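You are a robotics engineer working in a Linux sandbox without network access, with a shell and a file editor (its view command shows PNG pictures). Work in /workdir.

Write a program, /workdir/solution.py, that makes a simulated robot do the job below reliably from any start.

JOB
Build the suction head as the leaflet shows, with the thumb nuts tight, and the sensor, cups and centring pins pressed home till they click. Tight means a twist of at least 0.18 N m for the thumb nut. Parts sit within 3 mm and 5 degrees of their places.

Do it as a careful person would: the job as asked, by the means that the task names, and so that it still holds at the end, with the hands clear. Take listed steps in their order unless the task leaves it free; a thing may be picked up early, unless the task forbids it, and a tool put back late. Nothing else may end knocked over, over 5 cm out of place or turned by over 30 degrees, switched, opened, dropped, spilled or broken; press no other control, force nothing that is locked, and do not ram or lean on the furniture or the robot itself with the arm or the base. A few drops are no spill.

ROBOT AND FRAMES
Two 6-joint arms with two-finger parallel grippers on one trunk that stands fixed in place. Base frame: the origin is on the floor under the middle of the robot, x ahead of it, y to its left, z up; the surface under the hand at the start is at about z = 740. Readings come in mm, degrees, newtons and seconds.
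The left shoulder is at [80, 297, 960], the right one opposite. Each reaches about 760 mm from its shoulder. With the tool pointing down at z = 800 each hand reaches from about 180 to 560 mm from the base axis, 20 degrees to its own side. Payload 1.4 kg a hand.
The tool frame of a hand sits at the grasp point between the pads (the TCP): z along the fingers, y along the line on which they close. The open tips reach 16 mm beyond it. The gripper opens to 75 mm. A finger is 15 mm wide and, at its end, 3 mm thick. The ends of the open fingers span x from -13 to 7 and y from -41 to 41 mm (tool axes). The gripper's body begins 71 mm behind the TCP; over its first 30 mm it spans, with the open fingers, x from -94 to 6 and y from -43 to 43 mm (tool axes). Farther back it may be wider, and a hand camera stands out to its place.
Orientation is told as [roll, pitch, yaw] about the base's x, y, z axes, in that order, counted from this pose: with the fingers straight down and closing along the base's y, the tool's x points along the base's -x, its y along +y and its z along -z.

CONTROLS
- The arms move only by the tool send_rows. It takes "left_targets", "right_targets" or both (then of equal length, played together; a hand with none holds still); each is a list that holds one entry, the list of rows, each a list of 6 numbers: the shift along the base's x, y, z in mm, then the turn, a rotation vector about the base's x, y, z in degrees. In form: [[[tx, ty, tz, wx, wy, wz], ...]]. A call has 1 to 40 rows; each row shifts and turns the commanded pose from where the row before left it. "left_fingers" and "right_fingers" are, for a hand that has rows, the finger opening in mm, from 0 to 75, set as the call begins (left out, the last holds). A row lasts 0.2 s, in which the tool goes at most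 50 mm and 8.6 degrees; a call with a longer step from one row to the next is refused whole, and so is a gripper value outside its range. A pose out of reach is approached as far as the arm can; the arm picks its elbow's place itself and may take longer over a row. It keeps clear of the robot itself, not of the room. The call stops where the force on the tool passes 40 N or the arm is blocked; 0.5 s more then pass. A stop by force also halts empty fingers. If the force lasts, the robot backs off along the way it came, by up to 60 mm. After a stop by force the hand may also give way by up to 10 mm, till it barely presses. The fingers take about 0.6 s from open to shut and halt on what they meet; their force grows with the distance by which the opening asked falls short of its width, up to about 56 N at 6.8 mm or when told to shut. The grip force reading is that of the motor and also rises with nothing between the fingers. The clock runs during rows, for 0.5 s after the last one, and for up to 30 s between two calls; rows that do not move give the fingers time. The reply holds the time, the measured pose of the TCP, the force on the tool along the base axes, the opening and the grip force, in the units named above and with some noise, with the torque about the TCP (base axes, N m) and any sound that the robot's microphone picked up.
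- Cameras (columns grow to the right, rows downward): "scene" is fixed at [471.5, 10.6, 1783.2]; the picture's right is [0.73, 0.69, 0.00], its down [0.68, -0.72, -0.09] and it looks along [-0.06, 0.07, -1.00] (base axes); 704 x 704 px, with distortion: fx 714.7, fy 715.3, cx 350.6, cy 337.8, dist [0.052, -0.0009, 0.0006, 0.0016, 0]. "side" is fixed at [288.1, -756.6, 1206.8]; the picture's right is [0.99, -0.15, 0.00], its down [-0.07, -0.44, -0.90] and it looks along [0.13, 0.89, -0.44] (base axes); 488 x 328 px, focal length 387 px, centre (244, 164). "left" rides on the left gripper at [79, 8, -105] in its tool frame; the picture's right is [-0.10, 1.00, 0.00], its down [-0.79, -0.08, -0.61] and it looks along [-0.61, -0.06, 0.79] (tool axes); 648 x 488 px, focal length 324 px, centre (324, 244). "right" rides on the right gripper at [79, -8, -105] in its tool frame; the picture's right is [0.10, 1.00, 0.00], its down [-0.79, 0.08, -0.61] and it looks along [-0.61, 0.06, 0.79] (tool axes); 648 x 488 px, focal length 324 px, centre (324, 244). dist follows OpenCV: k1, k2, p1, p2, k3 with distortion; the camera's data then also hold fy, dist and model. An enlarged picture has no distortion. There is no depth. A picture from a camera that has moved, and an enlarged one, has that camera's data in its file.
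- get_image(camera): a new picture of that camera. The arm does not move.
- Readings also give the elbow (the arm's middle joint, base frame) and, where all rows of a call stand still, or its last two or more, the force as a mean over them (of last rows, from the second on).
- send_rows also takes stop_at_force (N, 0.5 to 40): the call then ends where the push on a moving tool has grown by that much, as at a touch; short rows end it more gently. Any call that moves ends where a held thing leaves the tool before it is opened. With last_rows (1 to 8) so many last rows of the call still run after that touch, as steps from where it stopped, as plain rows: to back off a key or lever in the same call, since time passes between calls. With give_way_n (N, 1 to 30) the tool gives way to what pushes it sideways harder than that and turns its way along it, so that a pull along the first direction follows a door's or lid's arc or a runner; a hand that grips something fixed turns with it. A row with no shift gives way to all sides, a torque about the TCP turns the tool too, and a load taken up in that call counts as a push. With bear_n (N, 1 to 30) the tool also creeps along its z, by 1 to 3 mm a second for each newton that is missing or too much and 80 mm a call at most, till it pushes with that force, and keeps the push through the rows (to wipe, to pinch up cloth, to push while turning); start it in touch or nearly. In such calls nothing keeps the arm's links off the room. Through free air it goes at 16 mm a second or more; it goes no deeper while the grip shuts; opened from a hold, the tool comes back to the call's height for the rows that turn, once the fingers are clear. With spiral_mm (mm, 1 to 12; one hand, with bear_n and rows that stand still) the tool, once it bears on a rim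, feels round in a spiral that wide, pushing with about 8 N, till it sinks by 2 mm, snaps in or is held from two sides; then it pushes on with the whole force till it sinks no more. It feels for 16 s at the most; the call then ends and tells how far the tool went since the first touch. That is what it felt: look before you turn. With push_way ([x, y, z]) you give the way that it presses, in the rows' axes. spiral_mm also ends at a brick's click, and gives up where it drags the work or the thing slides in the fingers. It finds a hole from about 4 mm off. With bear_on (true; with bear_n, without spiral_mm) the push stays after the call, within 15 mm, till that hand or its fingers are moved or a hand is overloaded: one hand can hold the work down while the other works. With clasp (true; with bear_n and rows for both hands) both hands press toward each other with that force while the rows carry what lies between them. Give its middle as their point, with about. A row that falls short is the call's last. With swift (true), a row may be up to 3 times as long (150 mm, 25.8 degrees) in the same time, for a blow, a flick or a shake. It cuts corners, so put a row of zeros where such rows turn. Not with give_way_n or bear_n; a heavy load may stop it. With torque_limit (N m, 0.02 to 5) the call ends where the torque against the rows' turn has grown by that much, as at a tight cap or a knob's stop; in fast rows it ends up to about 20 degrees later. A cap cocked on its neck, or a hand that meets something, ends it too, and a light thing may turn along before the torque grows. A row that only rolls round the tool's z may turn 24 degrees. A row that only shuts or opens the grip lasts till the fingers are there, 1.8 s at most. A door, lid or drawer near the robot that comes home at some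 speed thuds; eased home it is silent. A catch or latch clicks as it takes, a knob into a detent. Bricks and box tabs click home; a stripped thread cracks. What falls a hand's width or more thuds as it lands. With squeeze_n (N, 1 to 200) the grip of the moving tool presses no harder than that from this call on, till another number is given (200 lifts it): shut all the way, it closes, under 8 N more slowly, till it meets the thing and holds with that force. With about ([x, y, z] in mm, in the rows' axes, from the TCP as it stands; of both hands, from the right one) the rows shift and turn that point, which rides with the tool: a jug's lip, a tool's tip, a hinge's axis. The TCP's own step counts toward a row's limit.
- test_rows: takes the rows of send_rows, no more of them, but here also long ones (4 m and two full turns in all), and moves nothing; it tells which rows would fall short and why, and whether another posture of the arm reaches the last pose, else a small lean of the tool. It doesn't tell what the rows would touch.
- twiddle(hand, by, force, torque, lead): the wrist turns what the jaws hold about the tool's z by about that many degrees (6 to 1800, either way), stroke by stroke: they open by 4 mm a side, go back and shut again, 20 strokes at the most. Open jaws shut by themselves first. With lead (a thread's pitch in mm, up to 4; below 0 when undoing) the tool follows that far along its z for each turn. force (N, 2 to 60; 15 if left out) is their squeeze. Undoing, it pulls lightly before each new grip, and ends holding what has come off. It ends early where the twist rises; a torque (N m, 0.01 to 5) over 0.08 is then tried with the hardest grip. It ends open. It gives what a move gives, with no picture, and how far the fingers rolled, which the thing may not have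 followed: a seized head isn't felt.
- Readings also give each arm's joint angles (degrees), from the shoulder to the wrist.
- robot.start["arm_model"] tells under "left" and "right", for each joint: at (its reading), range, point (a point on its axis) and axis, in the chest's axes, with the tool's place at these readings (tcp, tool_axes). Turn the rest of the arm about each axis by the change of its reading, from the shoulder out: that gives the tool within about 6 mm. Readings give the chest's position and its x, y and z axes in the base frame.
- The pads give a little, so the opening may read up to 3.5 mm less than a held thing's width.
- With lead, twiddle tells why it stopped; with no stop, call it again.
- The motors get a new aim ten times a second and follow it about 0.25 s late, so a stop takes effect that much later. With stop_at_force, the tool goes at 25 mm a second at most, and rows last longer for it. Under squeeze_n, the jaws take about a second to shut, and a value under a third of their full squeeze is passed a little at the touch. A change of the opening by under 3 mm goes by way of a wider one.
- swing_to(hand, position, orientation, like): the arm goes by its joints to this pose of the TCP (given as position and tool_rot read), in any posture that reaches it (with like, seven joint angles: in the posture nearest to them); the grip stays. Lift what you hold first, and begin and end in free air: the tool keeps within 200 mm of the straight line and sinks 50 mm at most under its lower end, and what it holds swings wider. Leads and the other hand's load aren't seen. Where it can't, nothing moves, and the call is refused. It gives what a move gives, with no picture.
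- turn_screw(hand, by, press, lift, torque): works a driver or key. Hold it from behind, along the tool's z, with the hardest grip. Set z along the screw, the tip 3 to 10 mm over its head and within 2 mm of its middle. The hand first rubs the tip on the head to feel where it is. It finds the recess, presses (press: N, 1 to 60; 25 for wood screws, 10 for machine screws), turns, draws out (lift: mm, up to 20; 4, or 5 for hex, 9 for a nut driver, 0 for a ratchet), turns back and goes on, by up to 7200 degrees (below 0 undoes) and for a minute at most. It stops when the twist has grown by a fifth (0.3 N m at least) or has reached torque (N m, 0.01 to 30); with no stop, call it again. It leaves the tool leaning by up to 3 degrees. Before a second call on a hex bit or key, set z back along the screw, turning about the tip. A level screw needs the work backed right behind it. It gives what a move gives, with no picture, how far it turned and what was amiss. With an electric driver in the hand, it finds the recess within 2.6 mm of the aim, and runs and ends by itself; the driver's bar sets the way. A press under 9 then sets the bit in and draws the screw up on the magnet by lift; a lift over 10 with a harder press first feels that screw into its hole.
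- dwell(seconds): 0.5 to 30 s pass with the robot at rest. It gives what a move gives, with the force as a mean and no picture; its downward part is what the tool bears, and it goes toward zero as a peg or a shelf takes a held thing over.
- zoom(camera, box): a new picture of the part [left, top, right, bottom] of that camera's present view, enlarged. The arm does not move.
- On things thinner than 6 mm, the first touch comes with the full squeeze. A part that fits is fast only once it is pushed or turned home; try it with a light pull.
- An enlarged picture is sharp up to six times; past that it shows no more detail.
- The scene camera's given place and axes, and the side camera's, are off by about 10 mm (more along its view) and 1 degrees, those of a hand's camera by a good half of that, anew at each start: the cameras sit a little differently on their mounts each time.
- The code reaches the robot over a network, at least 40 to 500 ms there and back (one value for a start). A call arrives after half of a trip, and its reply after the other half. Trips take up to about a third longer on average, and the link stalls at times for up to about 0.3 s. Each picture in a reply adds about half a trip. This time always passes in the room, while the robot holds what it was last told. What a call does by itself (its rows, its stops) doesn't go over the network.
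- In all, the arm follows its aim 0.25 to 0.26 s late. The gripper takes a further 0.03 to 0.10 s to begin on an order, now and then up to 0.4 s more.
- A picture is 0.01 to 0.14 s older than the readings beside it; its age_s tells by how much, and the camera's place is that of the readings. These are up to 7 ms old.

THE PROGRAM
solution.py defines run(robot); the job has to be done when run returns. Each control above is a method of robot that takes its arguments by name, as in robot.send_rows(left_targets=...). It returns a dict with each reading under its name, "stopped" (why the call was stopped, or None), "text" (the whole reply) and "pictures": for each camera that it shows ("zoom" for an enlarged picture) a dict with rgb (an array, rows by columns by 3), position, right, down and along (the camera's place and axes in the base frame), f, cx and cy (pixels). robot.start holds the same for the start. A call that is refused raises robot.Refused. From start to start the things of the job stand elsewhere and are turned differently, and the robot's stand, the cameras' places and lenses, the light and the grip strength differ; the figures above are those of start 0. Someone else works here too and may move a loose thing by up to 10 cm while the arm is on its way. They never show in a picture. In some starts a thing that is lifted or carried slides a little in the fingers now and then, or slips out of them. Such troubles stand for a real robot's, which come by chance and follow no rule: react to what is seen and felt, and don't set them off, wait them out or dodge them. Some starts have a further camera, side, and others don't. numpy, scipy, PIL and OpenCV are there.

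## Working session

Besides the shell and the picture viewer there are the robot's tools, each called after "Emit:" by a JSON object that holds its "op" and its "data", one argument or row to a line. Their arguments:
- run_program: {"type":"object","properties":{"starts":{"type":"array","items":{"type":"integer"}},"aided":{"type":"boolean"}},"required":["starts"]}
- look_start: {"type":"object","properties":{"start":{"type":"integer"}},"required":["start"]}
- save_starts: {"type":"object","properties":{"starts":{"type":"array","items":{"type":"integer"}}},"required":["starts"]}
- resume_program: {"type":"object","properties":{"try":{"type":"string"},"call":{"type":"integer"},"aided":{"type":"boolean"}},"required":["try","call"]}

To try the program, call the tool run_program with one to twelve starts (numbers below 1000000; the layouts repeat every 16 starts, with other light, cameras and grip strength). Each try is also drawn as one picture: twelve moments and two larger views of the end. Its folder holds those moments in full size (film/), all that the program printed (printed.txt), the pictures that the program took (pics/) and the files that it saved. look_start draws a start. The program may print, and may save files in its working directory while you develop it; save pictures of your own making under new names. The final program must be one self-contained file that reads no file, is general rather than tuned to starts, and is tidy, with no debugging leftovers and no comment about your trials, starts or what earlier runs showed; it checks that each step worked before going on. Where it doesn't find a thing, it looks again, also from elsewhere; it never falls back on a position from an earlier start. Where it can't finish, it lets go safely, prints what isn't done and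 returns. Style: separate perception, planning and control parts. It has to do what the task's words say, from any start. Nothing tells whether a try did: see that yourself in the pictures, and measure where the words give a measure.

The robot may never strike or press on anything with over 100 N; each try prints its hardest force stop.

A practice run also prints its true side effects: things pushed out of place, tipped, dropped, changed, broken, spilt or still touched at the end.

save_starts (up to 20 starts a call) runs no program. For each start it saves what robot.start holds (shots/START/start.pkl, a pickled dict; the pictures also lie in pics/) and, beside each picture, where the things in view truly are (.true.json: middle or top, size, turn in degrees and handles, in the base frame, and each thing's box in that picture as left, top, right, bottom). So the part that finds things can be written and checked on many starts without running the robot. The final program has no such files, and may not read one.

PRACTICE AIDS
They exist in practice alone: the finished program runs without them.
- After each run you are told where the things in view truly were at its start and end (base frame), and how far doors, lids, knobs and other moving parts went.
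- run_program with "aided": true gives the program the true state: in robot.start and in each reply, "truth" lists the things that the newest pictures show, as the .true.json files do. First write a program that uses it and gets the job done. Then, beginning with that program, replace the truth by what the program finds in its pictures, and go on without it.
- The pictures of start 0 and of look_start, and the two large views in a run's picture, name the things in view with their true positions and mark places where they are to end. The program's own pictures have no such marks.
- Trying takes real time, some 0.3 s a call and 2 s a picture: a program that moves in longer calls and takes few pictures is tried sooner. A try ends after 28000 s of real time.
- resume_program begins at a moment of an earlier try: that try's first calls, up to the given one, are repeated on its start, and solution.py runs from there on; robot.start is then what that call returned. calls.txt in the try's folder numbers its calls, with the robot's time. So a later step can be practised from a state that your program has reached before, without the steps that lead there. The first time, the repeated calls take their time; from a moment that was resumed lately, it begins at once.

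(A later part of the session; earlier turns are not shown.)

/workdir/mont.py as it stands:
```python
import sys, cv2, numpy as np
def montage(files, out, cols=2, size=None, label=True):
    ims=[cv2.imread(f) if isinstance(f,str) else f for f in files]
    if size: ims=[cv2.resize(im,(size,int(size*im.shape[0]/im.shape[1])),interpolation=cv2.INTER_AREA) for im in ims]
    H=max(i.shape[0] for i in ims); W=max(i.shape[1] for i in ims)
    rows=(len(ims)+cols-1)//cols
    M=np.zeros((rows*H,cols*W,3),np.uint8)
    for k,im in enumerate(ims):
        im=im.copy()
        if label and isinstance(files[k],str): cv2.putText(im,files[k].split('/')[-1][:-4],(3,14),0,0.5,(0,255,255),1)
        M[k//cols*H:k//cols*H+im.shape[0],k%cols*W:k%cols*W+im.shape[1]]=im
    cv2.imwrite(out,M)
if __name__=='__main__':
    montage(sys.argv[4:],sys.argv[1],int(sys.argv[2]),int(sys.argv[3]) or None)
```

```bash
cd /workdir && cat src/h_eyes.py
```

```text
# ======================================================================================
# Perception: looking with the hand cameras
# ======================================================================================

class Eye:
    """The camera on one hand."""

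    SEEN = 0.45

    def __init__(self, world, hand):
        self.world, self.hand, self.calibration = world, hand, world.calibration
        self.views, self.usual_support = [], 0.9

    def camera(self, x=None):
        return self.calibration.camera(self.hand, self.world.body.joints(self.hand), x)

    def look(self, closely_at=None, radius=30.0):
        """Takes a picture, and an enlarged one of a ball round a point if one is given."""
        body = self.world.body
        self.views = [View(body.call("get_image", camera=self.hand)["pictures"][self.hand])]
        if closely_at is not None:
            view, point = self.views[0], apply(inverse(self.camera()), closely_at)
            times = min(view.size[1] / 2 / (view.f * radius / max(point[2], 50)), 4)
            half = view.size / times / 2
            middle = np.clip(view.project(point), half, view.size - half)
            if times > 1.5:
                part = [int(v) for v in np.r_[middle - half, middle + half]]
                self.views.append(View(body.call("zoom", camera=self.hand, box=part)["pictures"]["zoom"]))

    def _reach(self, shape, T, doubt, about):
        """How many pixels from its pose T a shape may show."""
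        points = apply(T, shape.corners[::len(shape.corners) // 8])
        slips = [np.sqrt(np.trace((lever(p - about) @ doubt @ lever(p - about).T)[:3, :3])) / max(p[2], 80)
                 for p in points]
        return float(np.clip(2.2 * self.views[0].f * np.median(slips), 4, 70))

    def _sharpen(self, shape, rough, doubt, screens, expected):
        """Carries a fit on in the enlarged picture, if there is one."""
        if len(self.views) == 1:
            return rough
        reach = int(2.5 * self.views[1].f / self.views[0].f)
        fine = fit(self.views, shape, rough.T, doubt, screens, reach, apply(expected @ inverse(rough.T), rough.about),
                   expected=expected)
        fine.support = max(fine.support, (fine.support + rough.support) / 2)
        return fine

    def _best_fit(self, shape, T, doubt, screens, about, others=()):
        """Fits a shape from T and some other poses, searching as widely as the doubt asks for."""
        wide, reach, starts = self.views[0], self._reach(shape, T, doubt, about), [T]
        if reach > 7 or others:
            rolls, stride = ((-6, -3, 0, 3, 6), 4) if reach > 30 else ((0,), 2)
            starts += itertools.islice(search(wide, shape, [T, *others], screens, reach, stride, rolls),
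                                       3 if reach > 30 or others else 1)
        rough = max((fit([wide], shape, start, doubt, screens, 9 if reach > 30 else 6, about, expected=T)
                     for start in starts), key=lambda sighting: sighting.support)
        return self._sharpen(shape, rough, doubt, screens, T)

    def _thorough_fit(self, shape, T, doubt, screens, about):
        """Fits a large shape that may be far from T, starting anew round the best pose till none is better."""
        wide, best = self.views[0], Sighting(T, about, None)
        for reach in (self._reach(shape, T, doubt, about), 14, 14, 14):
            ways = [*best.T[:3, :2].T, 1.3 * unit(best.about)]
            guesses = [best.T] + [shifted(best.T, 12 * side * way) for way in ways for side in SIDES]
            rolls = (-8, -4, 0, 4, 8) if reach > 30 else (-2, 0, 2)
            starts = [best.T, *itertools.islice(search(wide, shape, guesses, screens, reach, 4, rolls), 3)]
            found = max((fit([wide], shape, start, doubt, screens, 16, about, 4, T) for start in starts),
                        key=lambda sighting: sighting.support)
            if found.support < best.support + 0.01:
                break
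            best = found
        return self._sharpen(shape, best, doubt, screens, T) if best.count else best

    def learn_mount(self):
        """Finds the camera's place on the hand from the fingers' outlines."""
        def seen(x):
            return inverse(self.calibration.mount(self.hand, x))

        T = seen(self.calibration.x)
        about, fingers = T[:3, 3], fingers_at(self.world.body.opening(self.hand))
        doubt = self.calibration.expect(seen, about)
        found = max((fit(self.views, fingers, shifted(T, (dx, dy, 0)), doubt, (), 9, about, expected=T)
                     for dx in (-8, -3, 3, 8) for dy in (-8, -3, 3, 8)), key=lambda s: s.support)
        print('  mount', round(found.support, 2), step_between(T, found.T))  # DEV
        if found.support > 0.5:
            self.calibration.learn(seen, found, spread_of(0.1, 0.2))
        return found.support > 0.5

    def learn_from_frame(self, but=()):
        """Corrects the calibration by the frame and what is on it. Tells whether that was seen."""
        def seen(x):
            return inverse(self.camera(x)) @ self.calibration.frame(x)

        world, T = self.world, seen(self.calibration.x)
        screens = world.screens(self.camera(), [t for t in world.things if t.carrier == "frame" and t not in but])
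        shape, about = world.assembly(but), T[:3, 3]
        doubt, pushed = self.calibration.expect(seen, about), turned(spread_of([9, 9, 0], [0, 0, 4]), T)
        found = self._best_fit(shape, T, doubt, screens, about)
        if found.support < max(self.usual_support - 0.06, 0.6):
            other = self._thorough_fit(shape, T, doubt + pushed, screens, about)
            print('  frame moved?', round(found.support, 2), round(other.support, 2))  # DEV
            if other.support > max(found.support, self.SEEN) + 0.04:
                found, step = other, step_between(T, other.T, about)
                if step @ np.linalg.solve(doubt + spread_of(0.3, 0.1), step) > 25:
                    self.calibration.frame_disturbed(9, 4)
        good = found.support > self.SEEN and found.count > 60
        before = world.carrier_pose(self.hand)  # DEV
        if good:
            self.calibration.learn(seen, found, spread_of(0.1, 0.04))
            self.usual_support += 0.2 * (found.support - self.usual_support)
        print('  frame', round(found.support, 2), found.count, 'tool', step_between(before, world.carrier_pose(self.hand)), 'place', self.calibration.x[6:9])  # DEV
        return good

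    def sight(self, thing, slack, others=()):
        """Corrects the pose of a thing that is in a hand or on the frame. Tells whether it was seen.

        slack is the covariance of what may have happened to it, and others are more poses to try.
        """
        shape, to_camera = thing.kind.shape, inverse(self.camera()) @ self.world.carrier_pose(thing.carrier)
        T, doubt = to_camera @ thing.local, turned(thing.doubt + slack, to_camera)
        about, screens = apply(T, shape.middle), self.world.screens(self.camera(), [thing])
        found = self._best_fit(shape, T, 2 * doubt, screens, about, [to_camera @ each for each in others])
        good = found.support > self.SEEN and found.count > 20
        before = thing.local  # DEV
        if good:
            noise = np.linalg.inv(found.information + 1e-6 * np.eye(6)) \
                + spread_of([0.05, 0.05, 1.2], 0.2, turn_between(Z, about))
            gain = doubt @ np.linalg.inv(doubt + noise)
            thing.local = inverse(to_camera) @ nudged(T, gain @ step_between(T, found.T, about), about)
            thing.doubt = turned(doubt - gain @ doubt, inverse(to_camera))
        print('  sight', thing.kind.name, round(found.support, 2), found.count, step_between(before, thing.local, apply(before, shape.middle)), 'along %.1f' % (step_between(T, found.T, about)[:3] @ unit(about)), 'sd', np.sqrt(np.diag(thing.doubt)))  # DEV
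        return good

    def is_hidden(self, thing):
        """Whether most of a thing is behind others."""
        camera = self.camera()
        T = inverse(camera) @ self.world.pose(thing)
        seen, whole = (len(visible_edges(self.views[0], thing.kind.shape, T, screens)[0])
                       for screens in (self.world.screens(camera, [thing]), ()))
        return seen < 0.3 * whole

    def find(self, thing):
        """Finds a loose thing near where it was last seen, however it lies. Tells whether it did."""
        world, kind, wide, camera = self.world, thing.kind, self.views[0], self.camera()
        back, screens = inverse(camera), world.screens(camera, [thing])

        def merit(sighting):
            return (0.4 * sighting.support + sighting.evidence + wide.mark_bonus(kind, sighting.T)
                    + world.likelihood(kind, camera @ sighting.T) - world.clashes(kind, camera @ sighting.T, [thing]))

        trials, finalists = [], []
        for start in self._rough_poses(thing, screens):
            for lying in self._ways_to_lie(kind, start):
                standing = abs(lying[2, 2]) > 0.999 and not kind.period
                doubt = turned(spread_of([4, 4, 2.5], [2, 2, 8] if standing else 8), back)
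                rough = fit([wide], kind.shape, back @ lying, doubt, screens, 6)
                trials.append((merit(rough), rough, doubt, back @ lying))
        trials.sort(key=lambda trial: -trial[0])
        for worth, rough, doubt, lying in trials:
            if worth > trials[0][0] - 0.3 and len(finalists) < 3 and all(
                    angle(rough.T[:3, 2], other.T[:3, 2]) > 15 or np.linalg.norm(rough.about - other.about) > 6
                    for _, other in finalists):
                fine = self._sharpen(kind.shape, rough, doubt, screens, lying)
                finalists.append(((worth + merit(fine)) / 2, fine))
        worth, found = max(finalists, key=lambda each: each[0], default=(0, None))
        if worth < 0.32 or found.support < 0.4 or found.count * (worth - 0.32) < 6:
            print('  not found', kind.name, [(round(w, 2), round(f.support, 2)) for w, f in finalists])  # DEV
            return False
        print('  find', kind.name, round(found.support, 2), found.count, [(round(t[0], 2), round(angle((camera @ t[1].T)[:3, 2], Z))) for t in finalists], 'was', round(angle(thing.local[:3, 2], Z)), 'off', apply(camera, found.about) - apply(thing.local, kind.shape.middle))  # DEV
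        self.last = worth, found.support, [round(t[0], 2) for t in finalists]  # DEV
        self._learn_from_lying(thing, found)
        thing.local, thing.doubt = self.camera() @ found.T, spread_of(1.0, 2.0)
        return True

    def _rough_poses(self, thing, screens):
        """Poses near the last known one that match the picture: as it was, standing, and lying in any way."""
        kind, wide, camera = thing.kind, self.views[0], self.camera()
        back, level = inverse(camera), turn(heading(thing.local[:3, 0]) * Z)
        middle = apply(back @ thing.local, kind.shape.middle)
        stable = [back @ resting(kind, level @ tilt, camera, middle, self.world.floor) for tilt in kind.tilts]
        rolls = np.arange(-2, 3) * math.degrees(4 / kind.shape.radius) if kind.period else (0,)
        groups = [([back @ thing.local], rolls, 2)]
        groups += [(stable, rolls, 5)] if kind.period else [*[([T], rolls, 2) for T in stable], (*any_attitude(kind, middle), 4)]
        for guesses, rolls, count in groups:
            yield from itertools.islice(search(wide, kind.shape, guesses, screens * (count == 2), 20 * wide.f / middle[2], 2,
                                               rolls, each=1 + (count == 2)), count)

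    def _ways_to_lie(self, kind, T):
        """The poses in which a thing that shows as at T can lie: near the rim of a deck, on it or beside it."""
        camera, ray = self.camera(), apply(T, kind.shape.middle)
        beside, on = (resting(kind, settled(camera @ T), camera, ray, functools.partial(self.world.floor, inset=inset))
                      for inset in (10, -2))
        return [beside] + [on] * bool(on[2, 3] > beside[2, 3] + 2)

    def _learn_from_lying(self, thing, found):
        """Corrects the calibration by a thing that lies at a known height, near a known place."""
        kind, camera = thing.kind, self.camera()
        lying = min(self._ways_to_lie(kind, found.T), key=lambda T: abs((T - camera @ found.T)[2, 3]))
        apart = (apply(thing.local, kind.shape.middle) - apply(lying, kind.shape.middle)) * (1, 1, 0)
        flat = abs(wrap(angle(lying[:3, 2], Z), 90)) < 0.1 and angle(lying[:3, 2], (camera @ found.T)[:3, 2]) < 4
        sideways = max(3.0, np.linalg.norm(apart))
        floor = spread_of([sideways, sideways, 0.5 if flat else 5], 60) + turned(
            spread_of([0, 0, 1], 0), turn_between(Z, camera[:3, :3] @ found.about))
        before = self.world.carrier_pose(self.hand)  # DEV
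        self.calibration.learn(lambda x: inverse(self.camera(x)) @ shifted(lying, apart), found,
                               turned(floor, inverse(camera)))
        print('  learnt', step_between(before, self.world.carrier_pose(self.hand)), 'rest', apply(self.camera(), found.about)[2].round(1), apply(lying, kind.shape.middle)[2].round(1))  # DEV
```

```bash
cd /workdir && R=runs/023_start119; python3 mont.py /tmp/m.png 3 430 $R/o0688find.jpg $R/o0706find.jpg $R/o1087find.jpg $R/o1235find.jpg runs/023_start115/o0307find.jpg runs/023_start115/o0325find.jpg 2>&1 | tail -1; grep -n -B9 "TROUBLE 3[12]" runs/023_start115/log.txt | cut -c1-160
```

```text
428-CK 303
429-ROUTE thumb nut [394.1  33.9 765.8] [100.   55.   74.7] left 9.6 561.7
430-   go [ 26. -24.  54. -33.  11.  -3.] [ 27.  91.  46. -41. -30.  36.] [-1.9 -0.7 -0.5]
431-  find thumb nut 0.79 174 [(0.52, 98)] was 84 off [-6.5 -1.1  1.5]
432-  learnt [ 0.2  0.  -0.1  0.  -0.   0. ] rest 768.1 766.6
433-  pic 307 find
434-  take left 9.6 [-2.2 -1.   1.5  0.   0.   0. ] slant 0 open 34.0
435-   go [  5.   5. -14.   6.  -0.   8.] [ 23.  94.  40. -37. -32.  37.] [ 0.1 -0.6  0.2]
436-  grip 0.0 [ 0.1 -0.6  0.2 -0.  -0.   0. ] [-0.  -0.9  0.2 -0.4  0.1 -0. ]
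437:TROUBLE 310 Astray('the fingers did not get the thumb nut')
--
441-SURVEY 321 23 [419.1 -88.9 740. ] [(0.8, 'thumb nut'), (1.2, 'pin tray')]
442-ROUTE thumb nut [ 396.  -202.2  771. ] [100.   55.   74.7] right 9.3 613.4
443-   go [  7.  26. -17.   1. -21.  35.] [ 22.  80.  45. -40.  22.  41.] [ 0.2  1.4 -0.8]
444-  frame 0.77 1325 tool [ 0.5 -0.6 -0.   0.2  0.1 -0.1] place [ 0.3 -0.3 -0. ]
445-  pic 325 find
446-  take right 9.4 [-0.  -0.1 -0.   0.  -0.  10. ] slant 0 open 38.0
447-   go [  5. -38.  36. -18.  14.   9.] [ 22. -91.  47. -40. -25. -39.] [-0.6 -0.2  0.9]
448-   go [ -4.  16.  -7.   8.   7. -20.] [-26.  77.  42. -38. -27. -40.] [-0.2 -0.7 -0.7]
449-  grip 0.0 [-0.3 -0.6 -0.7 -0.2  0.1  0.2] [-2.8  1.9 -0.3  0.5  0.6  0.1]
450:TROUBLE 329 Astray('the fingers did not get the thumb nut')
```

View /tmp/m.png

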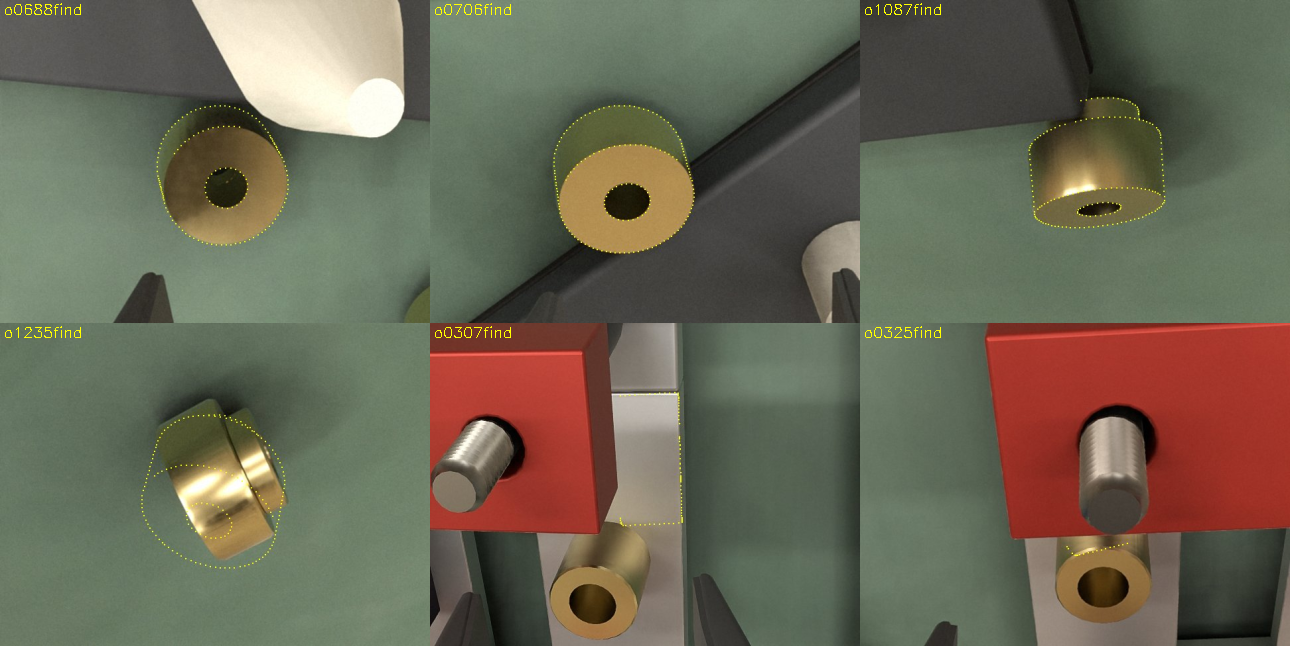

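```bash
cd /workdir && for d in runs/023_start*; do echo $d $(grep "mount" $d/log.txt | sed 's/  */ /g'); done; echo; grep -n "sight\|grip \|ROUTE" runs/023_start119/log.txt | awk '/ROUTE/{r=$0;n=0} /grip/{g=$0} /sight/{if(n++==0){print substr(r,1,30), (r~/left/?"L":"R"); print "    " substr($0,1,90)}}' | head -40
```

```text
runs/023_start113 mount 0.89 [-5.7 1.1 4.8 -0.2 0. 0.4] mount 0.88 [ 0.3 -0.5 -3.3 0. -0.1 -0.4] #594 send_rows t=1427.0 stopped in row 5 (right hand): the torque grew by the amount asked; the commanded pose is now the measured one #698 send_rows t=1720.3 stopped in row 22 (left hand): the torque grew by the amount asked; the commanded pose is now the measured one
runs/023_start114 mount 0.93 [-6.2 0.6 -0.7 0.1 0.2 0.8] mount 0.9 [-4.7 7.4 4.4 -0.2 -0.1 0. ] #462 send_rows t=898.6 stopped in row 7 (left hand): the torque grew by the amount asked; the commanded pose is now the measured one
runs/023_start115 mount 0.94 [-1. 1.4 -3.8 0. -0. 0.2] mount 0.93 [ 1.6 2.9 -12.2 -0. 0. 0.2] #672 send_rows t=1553.2 stopped in row 5 (left hand): the torque grew by the amount asked; the commanded pose is now the measured one
runs/023_start116 mount 0.92 [4.1 3.9 5.6 0.1 0.1 0.2] mount 0.59 [-4.9 1.4 -5.4 -0.2 0.1 0.1] #519 send_rows t=1211.0 stopped in row 20 (left hand): the torque grew by the amount asked; the commanded pose is now the measured one #641 send_rows t=1522.4 stopped in row 18 (left hand): the torque grew by the amount asked; the commanded pose is now the measured one #761 send_rows t=1838.2 stopped in row 16 (left hand): the torque grew by the amount asked; the commanded pose is now the measured one
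runs/023_start117 mount 0.93 [-6.3 4.1 -7. 0.1 -0.1 0.1] mount 0.93 [ 0.9 -0.7 5.4 0.1 -0. -0.3] #473 send_rows t=891.3 stopped in row 6 (right hand): the torque grew by the amount asked; the commanded pose is now the measured one #694 send_rows t=1469.8 stopped in row 16 (left hand): the torque grew by the amount asked; the commanded pose is now the measured one
runs/023_start119 mount 0.57 [-2.8 -4.6 -5.4 0.1 -0.1 -0.1] mount 0.91 [-3.4 3.6 3.4 -0.3 -0.1 -0.2]
runs/023_start120 mount 0.9 [-5.8 0.5 -5.5 -0.2 -0.2 -0.4] mount 0.94 [ 2.8 6.4 -6. -0.1 0. -0.2] #427 send_rows t=870.7 stopped in row 26 (left hand): the torque grew by the amount asked; the commanded pose is now the measured one #533 send_rows t=1123.9 stopped in row 22 (right hand): the torque grew by the amount asked; the commanded pose is now the measured one #647 send_rows t=1410.8 stopped in row 21 (right hand): the torque grew by the amount asked; the commanded pose is now the measured one
runs/023_start121 mount 0.93 [ 3. 2.7 -1.4 -0.1 -0.2 -0.4] mount 0.95 [ 4.8 -6.3 4.8 0. 0.1 -0. ] #457 send_rows t=873.1 stopped in row 13 (right hand): the torque grew by the amount asked; the commanded pose is now the measured one #561 send_rows t=1142.5 stopped in row 16 (left hand): the torque grew by the amount asked; the commanded pose is now the measured one #661 send_rows t=1401.6 stopped in row 20 (left hand): the torque grew by the amount asked; the commanded pose is now the measured one #764 send_rows t=1660.0 stopped in row 30 (left hand): the torque grew by the amount asked; the commanded pose is now the measured one
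runs/023_start123 mount 0.93 [ 6.7 -4.6 -1.7 0.2 0.1 -0.1] mount 0.94 [ 6.4 -0. -1.2 -0.2 -0. -0.3] #457 send_rows t=967.7 stopped in row 7 (right hand): the torque grew by the amount asked; the commanded pose is now the measured one #813 send_rows t=1817.4 stopped in row 13 (right hand): the torque grew by the amount asked; the commanded pose is now the measured one #1034 send_rows t=2278.0 stopped in row 3 (left hand): the torque grew by the amount asked; the commanded pose is now the measured one
runs/023_start124 mount 0.92 [ 0.1 2.8 -0.2 -0.2 0. 0.1] mount 0.92 [ -3.4 2.6 -11.7 -0.4 -0.1 0. ]
runs/023_start126 mount 0.91 [ 2.4 3. 12.6 -0. 0.3 0.4] mount 0.93 [ 0.3 -2.3 -1.4 -0.4 0.1 -0. ] #443 send_rows t=981.2 stopped in row 26 (left hand): the torque grew by the amount asked; the commanded pose is now the measured one #585 send_rows t=1322.7 stopped in row 6 (left hand): the torque grew by the amount asked; the commanded pose is now the measured one #701 send_rows t=1622.3 stopped in row 20 (right hand): the torque grew by the amount asked; the commanded pose is now the measured one #806 send_rows t=1899.5 stopped in row 19 (left hand): the torque grew by the amount asked; the commanded pose is now the measured one
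runs/023_start127 mount 0.95 [ 0.6 -0.1 4.5 0.2 0. -0. ] mount 0.92 [-8.7 1.4 -5.7 -0.1 -0.2 0. ] #630 send_rows t=1306.2 stopped in row 17 (left hand): the torque grew by the amount asked; the commanded pose is now the measured one

33:ROUTE vacuum block [ 421.3  R
    48:  sight vacuum block 0.79 473 [ 2.5 -0.1  3.2 -0.8 -1.3 -0.3] along 1.4 sd [0.6 0.1 0.9
76:ROUTE sensor [ 598.2 -371.8 R
    91:  sight sensor 0.9 235 [ 1.3 -0.  -1.1 -0.2  1.   0.1] along -2.2 sd [0.6 0.1 1.  1.2 0
152:ROUTE spacer sleeve [664.7 L
    166:  sight spacer sleeve 0.83 211 [ 1.3  3.5  0.3  0.1  0.7 -0.1] along -1.6 sd [0.5 0.1 
201:ROUTE spacer sleeve [423.  R
    215:  sight spacer sleeve 0.9 162 [-0.3 -0.1  0.5  0.3  0.5 -0.2] along 0.7 sd [0.6 0.1 1.
273:ROUTE spacer sleeve [319.6 L
    286:  sight spacer sleeve 0.75 260 [ 0.6  3.1  0.4  0.9  0.7 -0.3] along -1.1 sd [0.6 0.1 
434:ROUTE spacer sleeve [449.5 L
    448:  sight spacer sleeve 0.86 191 [-0.4  3.1  1.9  0.7  0.8 -1.2] along 1.4 sd [0.5 0.1 1
540:ROUTE cup rail [595.  -68. R
    553:  sight cup rail 0.75 367 [ 1.  -0.1  0.8  0.2  0.6  0. ] along 0.2 sd [0.6 0.1 0.9 0.
625:ROUTE cup rail [387.2 -19. R
    638:  sight cup rail 0.79 370 [-0.4 -0.1  0.3  0.2 -0.   0.2] along 0.5 sd [0.6 0.1 0.9 0.
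687:ROUTE thumb nut [545.5 117 L
    707:  sight thumb nut 0.7 261 [ 0.1  2.4  1.4  8.4 -0.3 -2.2] along 0.9 sd [0.6 0.1 0.9 0.
863:ROUTE thumb nut [591.4  69 L
    876:  sight thumb nut 0.8 302 [-0.1  3.2  2.   0.9  0.6 -0.5] along 1.2 sd [0.5 0.1 0.9 1.
1044:ROUTE thumb nut [327.   7 R
    1059:  sight thumb nut 0.78 258 [-0.1 -0.1  0.1 -0.   0.   0. ] along 0.2 sd [0.6 0.1 0.9 
```

```bash
cd /workdir && cat src/f_arm.py | sed -n 60,180p; sed -n 1,186p src/g_world.py
```

```text
        up = wrist[..., 2] - self.NECK * np.cos(pitch)
        cosine = (out ** 2 + up ** 2 - self.UPPER ** 2 - self.FORE ** 2) / (2 * self.UPPER * self.FORE)
        elbow = np.arccos(np.where(np.abs(cosine) < 1, cosine, np.nan))
        lift = np.arctan2(out, up) - np.arctan2(self.FORE * np.sin(elbow),
                                                self.UPPER + self.FORE * np.cos(elbow))
        yaw = np.arcsin(np.clip(M[..., 1, 2], -1, 1))
        roll = np.arctan2(M[..., 1, 0], M[..., 1, 1])
        q = np.degrees(np.stack([self.mirror * np.radians(swing), lift, elbow, pitch - lift - elbow,
                                 self.mirror * yaw, -self.mirror * roll], -1))
        return q + (0, 0, self.BEND, -self.BEND, 90, 0)

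    def within_range(self, q):
        return np.clip(q, self.LOW + 0.2, self.HIGH - 0.2)

    def slack(self, q):
        """How many degrees the joints are inside their ranges."""
        return np.nan_to_num(np.minimum(q - self.LOW, self.HIGH - q).min(-1), nan=-90)


class Calibration:
    """A Kalman filter over the errors of both arms and the place of the frame.

    For each arm it holds the joints' offsets and sag, the error of the hand camera's mount and a
    remainder that is forgotten as the arm moves on. It learns from every sight of the frame.
    """

    BASE, FRAME_PLACE = slice(0, 6), slice(6, 9)
    JOINTS, TOOL, MOUNT, REST = slice(0, 9), slice(9, 15), slice(15, 21), slice(21, 27)
    REST_SPREAD = np.array([0.8, 0.8, 0.8, 0.2, 0.2, 0.2])
    PIVOT = np.array([450.0, 0, 740])

    def __init__(self):
        self.links = {hand: Linkage(hand) for hand in HANDS}
        self.frame_at_first = np.eye(4)
        per_arm = np.r_[[2.5] * 6, [1.0] * 3, [1.0] * 3, [0.3] * 3, [5.0] * 3, [0.4] * 3,
                        self.REST_SPREAD]
        spread = np.r_[20, 20, 8, 0.3, 0.3, 1.2, [0.01] * 3, per_arm, per_arm]
        self.x, self.P = np.zeros(len(spread)), np.diag(spread ** 2)
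        self.own = {hand: 9 + 27 * k + np.arange(27) for k, hand in enumerate(HANDS)}

    def _parts(self, hand, x):
        own = x[self.own[hand]]
        before = nudged(np.eye(4), x[self.BASE], self.PIVOT)
        after = nudged(np.eye(4), own[self.TOOL] + own[self.REST])
        return before, own[self.JOINTS], after

    def _bend(self, hand, q, errors):
        """How far the links stand from the joints' readings."""
        chain = self.links[hand].chain(q)
        out = np.linalg.norm((chain - chain[..., 3:, :])[..., :2], axis=-1)
        pitch = np.radians(q[..., 1:4].sum(-1))
        loads = np.stack([out[..., 0] / 400 - 1, out[..., 1] / 250 - 1, np.sin(pitch)], -1)
        return errors[:6] + (loads * errors[6:]) @ np.eye(6)[1:4]

    def tool(self, hand, q, x=None):
        """The true pose of the tool at these joint readings."""
        before, errors, after = self._parts(hand, self.x if x is None else x)
        return before @ self.links[hand].pose(q + self._bend(hand, q, errors)) @ after

    def joints(self, hand, T):
        """The joint readings at which the tool truly has this pose."""
        before, errors, after = self._parts(hand, self.x)
        links = self.links[hand].joints(inverse(before) @ T @ inverse(after))
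        return links - self._bend(hand, links - self._bend(hand, links, errors), errors)

    def mount(self, hand, x=None):
        """The pose of the hand camera in the tool frame."""
        s = self.links[hand].mirror
        right, along = unit([0.0972 * s, 0.9953, 0]), unit([-0.6096, 0.0595 * s, 0.7905])
        down = unit(np.cross(along, right))
        nominal = pose([79.3, -7.75 * s, -104.6], np.c_[np.cross(down, along), down, along])
        return nudged(nominal, (self.x if x is None else x)[self.own[hand]][self.MOUNT])

    def camera(self, hand, q, x=None):
        return self.tool(hand, q, x) @ self.mount(hand, x)

    def frame(self, x=None):
        dx, dy, yaw = (self.x if x is None else x)[self.FRAME_PLACE]
        return nudged(self.frame_at_first, np.array([dx, dy, 0, 0, 0, yaw]))

    def _slopes(self, seen, about):
        """How the pose seen(x) changes with the state, as steps about a point."""
        T = seen(self.x)
        return np.array([step_between(T, seen(self.x + 1e-3 * d), about) / 1e-3
                         for d in np.eye(len(self.x))]).T

    def expect(self, seen, about):
        """The covariance of the pose seen(x), which is one as a camera sees it."""
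        H = self._slopes(seen, about)
        return H @ self.P @ H.T

    def learn(self, seen, sighting, floor):
        """Takes in a sighting of the pose seen(x); floor is the covariance it can't get under."""
        noise = np.linalg.inv(sighting.information + 1e-6 * np.eye(6)) + floor
        before = self.x.copy()
        for _ in range(2):
            H = self._slopes(seen, sighting.about)
            back = step_between(sighting.T, seen(self.x), sighting.about)
            gain = self.P @ H.T @ np.linalg.inv(H @ self.P @ H.T + noise)
            self.x = before + gain @ (H @ (self.x - before) - back)
        self.P -= gain @ H @ self.P
        self.P = (self.P + self.P.T) / 2

    def arm_moved(self, hand, degrees):
        keep = 0.9 * math.exp(-degrees / 60)
        rest = self.own[hand][self.REST]
        self.x[rest] *= keep
        self.P[rest] *= keep
        self.P[:, rest] *= keep
        self.P[rest, rest] += (1 - keep ** 2) * self.REST_SPREAD ** 2

    def frame_disturbed(self, shift, yaw):
        at = np.arange(len(self.x))[self.FRAME_PLACE]
        self.P[at, at] += np.array([shift, shift, yaw]) ** 2

    def frame_seen_at(self, T, first):
        """Takes the frame's pose from the fixed camera. The first one defines the world's axes."""
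        if first or np.abs(step_between(self.frame(), T)).max() > 1.0:
            at = np.arange(len(self.x))[self.FRAME_PLACE]
            self.frame_at_first, self.x[at], self.P[at], self.P[:, at] = T, 0, 0, 0
            self.frame_disturbed(*((0.01, 0.01) if first else (0.7, 0.3)))
# ======================================================================================
# What is known of the workplace
# ======================================================================================

class Thing:
    """A thing with its pose on the table, on the frame or in a hand.

    doubt is the covariance of a step about its middle, in the axes of what carries it.
    """

    def __init__(self, kind, local, doubt, carrier="table"):
        self.kind, self.local, self.doubt, self.carrier = kind, local, doubt, carrier


def resting(kind, R, camera, ray, floor):
    """The pose in which a thing, so turned, lies on the floor with its middle on a camera's ray."""
    way, corners = camera[:3, :3] @ ray, (kind.shape.corners - kind.shape.middle) @ R.T
    height = TABLE + kind.shape.middle[2]
    for _ in range(0 if kind.deck else 2):
        middle = camera[:3, 3] + way * (height - camera[2, 3]) / way[2]
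        height = (floor(corners + middle) - corners[:, 2]).max()
    return pose(camera[:3, 3] + way * (height - camera[2, 3]) / way[2] - R @ kind.shape.middle, R)


def settled(R):
    """A rotation, set upright, level or upside down if it nearly is."""
    axis = R[:3, 2]
    nearest = max((Z, -Z, unit(axis * (1, 1, 0))), key=lambda way: way @ axis)
    return (turn_between(axis, nearest) if angle(axis, nearest) < 12 else np.eye(3)) @ R[:3, :3]


def disc(radius):
    return cv2.getStructuringElement(cv2.MORPH_ELLIPSE, (2 * int(radius) + 1,) * 2)


class Terrain:
    """A map of how high everything stands, in cells of 2 mm."""

    CELL, CORNER, SIZE = 2.0, np.array([-140.0, -760.0]), np.array([540, 760])
    MARGINS = (0, 2, 6, 12, 20)

    def __init__(self, world, but=()):
        self.heights = world.ground.copy()
        shapes = [(thing.kind.shape, world.pose(thing)) for thing in world.things
                  if thing.carrier not in HANDS and thing not in but]
        points = np.vstack([apply(T, shape.skin(2.0)) for shape, T in shapes])
        np.maximum.at(self.heights.ravel(), self.cells(points), np.float32(points[:, 2]))
        grown, self.grown = self.heights, []
        for more in np.diff((0, *self.MARGINS)):
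            grown = cv2.dilate(grown, disc(more / self.CELL))
            self.grown.append(grown.ravel())

    @classmethod
    def places(cls):
        cells = np.indices(cls.SIZE).transpose(1, 2, 0) * cls.CELL + cls.CORNER
        return np.dstack([cells, np.full(cls.SIZE, TABLE)])

    @classmethod
    def cells(cls, points):
        rows, columns = (((points[..., k] - np.float32(cls.CORNER[k])) / cls.CELL + 0.5)
                         .astype(np.int32).clip(0, cls.SIZE[k] - 1) for k in (0, 1))
        return rows * np.int32(cls.SIZE[1]) + columns

    def gaps(self, tools, points):
        """For each margin and pose, how far the lowest of these points of a tool is above the map."""
        placed = (np.float32(tools[:, :3]).reshape(-1, 4) @ np.float32(np.c_[points, np.ones(len(points))]).T)
        placed = placed.reshape(len(tools), 3, -1).transpose(0, 2, 1)
        cells = self.cells(placed)
        return np.array([(placed[..., 2] - grown[cells]).min(1) for grown in self.grown])


class Body:
    """The link to the robot, with its newest readings."""

    def __init__(self, robot):
        self.robot, self.readings = robot, dict(robot.start)

    def call(self, control, **arguments):
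        reply = getattr(self.robot, control)(**arguments)
        self.readings.update((key, value) for key, value in reply.items() if key != "pictures")
        return reply

    def joints(self, hand):
        """The joint angles, from the tool's pose, which is read more finely than they are."""
        R = Rotation.from_euler("xyz", self.readings[hand + "_tool_rot"], degrees=True).as_matrix()
        fine = Linkage(hand).joints(pose(self.readings[hand + "_position"], R @ TOOL_DOWN))
        coarse = np.delete(np.array(self.readings[hand + "_joint angles"], float), 2)
        return fine if np.abs(fine - coarse).max() < 1.5 else coarse

    def opening(self, hand):
        return float(self.readings[hand + "_opening"])


class World:
    """The things, and where they and the hands are."""

    def __init__(self, body):
        self.body, self.calibration = body, Calibration()
        self.frame = Thing(FRAME, np.eye(4), np.zeros((6, 6)), "frame")
        self.things = [self.frame]
        self.table_top = self.ground = None
        self.absences = []

    def carrier_pose(self, carrier):
        if carrier in HANDS:
            return self.calibration.tool(carrier, self.body.joints(carrier))
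        return self.calibration.frame() if carrier == "frame" else np.eye(4)

    def pose(self, thing):
        return self.carrier_pose(thing.carrier) @ thing.local

    def hand_over(self, thing, carrier, T=None):
        """Notes that something else now carries a thing, where it is or at the pose T."""
        T = self.pose(thing) if T is None else T
        change = inverse(self.carrier_pose(carrier)) @ self.carrier_pose(thing.carrier)
        thing.local, thing.doubt = inverse(self.carrier_pose(carrier)) @ T, turned(thing.doubt, change)
        thing.carrier = carrier

    def touches(self, thing, point, height):
        """Notes that a point of a thing has met something at a known height."""
        carrier, middle, at = self.carrier_pose(thing.carrier), *apply(thing.local, [thing.kind.shape.middle, point])
        slope = carrier[2, :3] @ lever(at - middle)[:3]
        gain = thing.doubt @ slope / (slope @ thing.doubt @ slope + 0.3 ** 2)
        thing.local = nudged(thing.local, gain * (height - apply(carrier, at)[2]), middle)
        thing.doubt = thing.doubt - np.outer(gain, slope @ thing.doubt)

    def missed(self, thing):
        """Notes that a closer look did not find a thing where it was believed to be."""
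        self.absences.append((thing.kind, apply(self.pose(thing), thing.kind.shape.middle)))

    def distrust(self, kind, T):
        """How much those looks speak against a thing of this kind at T."""
        middle = apply(T, kind.shape.middle)
        return sum(0.25 for other, place in self.absences if other is kind and np.linalg.norm(place - middle) < 14)

    def loose(self, kind):
        return [thing for thing in self.things if thing.kind is kind and thing.carrier == "table"]

    def load(self, hand):
        return next((thing for thing in self.things if thing.carrier == hand), None)

    def floor(self, points, inset=2.5):
        """The height of the table under each point, or of a deck if the point is so far inside its rim."""
        heights = np.full(len(points), TABLE)
        for thing in self.things:
            if thing.kind.deck:
                local = np.abs(apply(inverse(self.pose(thing)), points))
                heights[(local[:, :2] + inset < thing.kind.deck[:2]).all(1)] = TABLE + thing.kind.deck[2]
        return heights

    def likelihood(self, kind, T):
        """A bonus for a usual way to lie, and a penalty for leaning with nothing to lean on."""
        tilt = angle(T[:3, 2], Z * (np.sign(T[2, 2]) if kind.reversible else 1))
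        if abs(wrap(tilt, 90)) < 10:
            return 0.06 if tilt < 45 else 0.0
        around = apply(T, kind.shape.middle) + (kind.shape.radius + 6) * turns_about(2, np.arange(0, 360, 30)) @ X
        return -0.04 if np.ptp(self.floor(around)) else -0.2

    def clashes(self, kind, T, but=()):
        """Whether a thing of this kind at T would be where another one is, or under a part on the frame."""
        middle = kind.shape.middle
        core = apply(T, np.vstack([middle, middle + 0.5 * (kind.shape.skin(kind.shape.radius / 5) - middle)]))
        overhead = core[0] + np.outer(np.arange(10, 80, 5), Z)
        tray, _ = HOLDERS.get(kind, (None, ()))
        for other in (thing for thing in self.things if thing not in but and thing.kind is not tray):
            shape, back = other.kind.shape, inverse(self.pose(other))
            local = apply(back, core)
            if np.linalg.norm(local[0] - shape.middle) < kind.shape.radius + shape.radius:
                inside = shape.distance(local) < 0.5
                if other.kind.deck and not kind.deck:
                    inside &= local[:, 2] > other.kind.deck[2] + 2
                if inside.mean() > 0.06 or other.carrier == "frame" and shape.distance(apply(back, overhead)).min() < 0:
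                    return True
        return False

    def assembly(self, but=()):
        """The shape of the frame with all that is on it."""
        return Shape(*[Placed(thing.kind.shape, thing.local) for thing in self.things
                       if thing.carrier == "frame" and thing not in but])

    def screens(self, camera, but=()):
        """All that may hide something from a camera, placed in the camera's frame."""
        carriers = {name: inverse(camera) @ self.carrier_pose(name) for name in (*HANDS, "frame", "table")}
        found = [Placed(t.kind.shape, carriers[t.carrier] @ t.local) for t in self.things if t not in but]
        return found + [Placed(shape, carriers[hand]) for hand in HANDS
                        for shape in (fingers_at(self.body.opening(hand)), PALM)]
```

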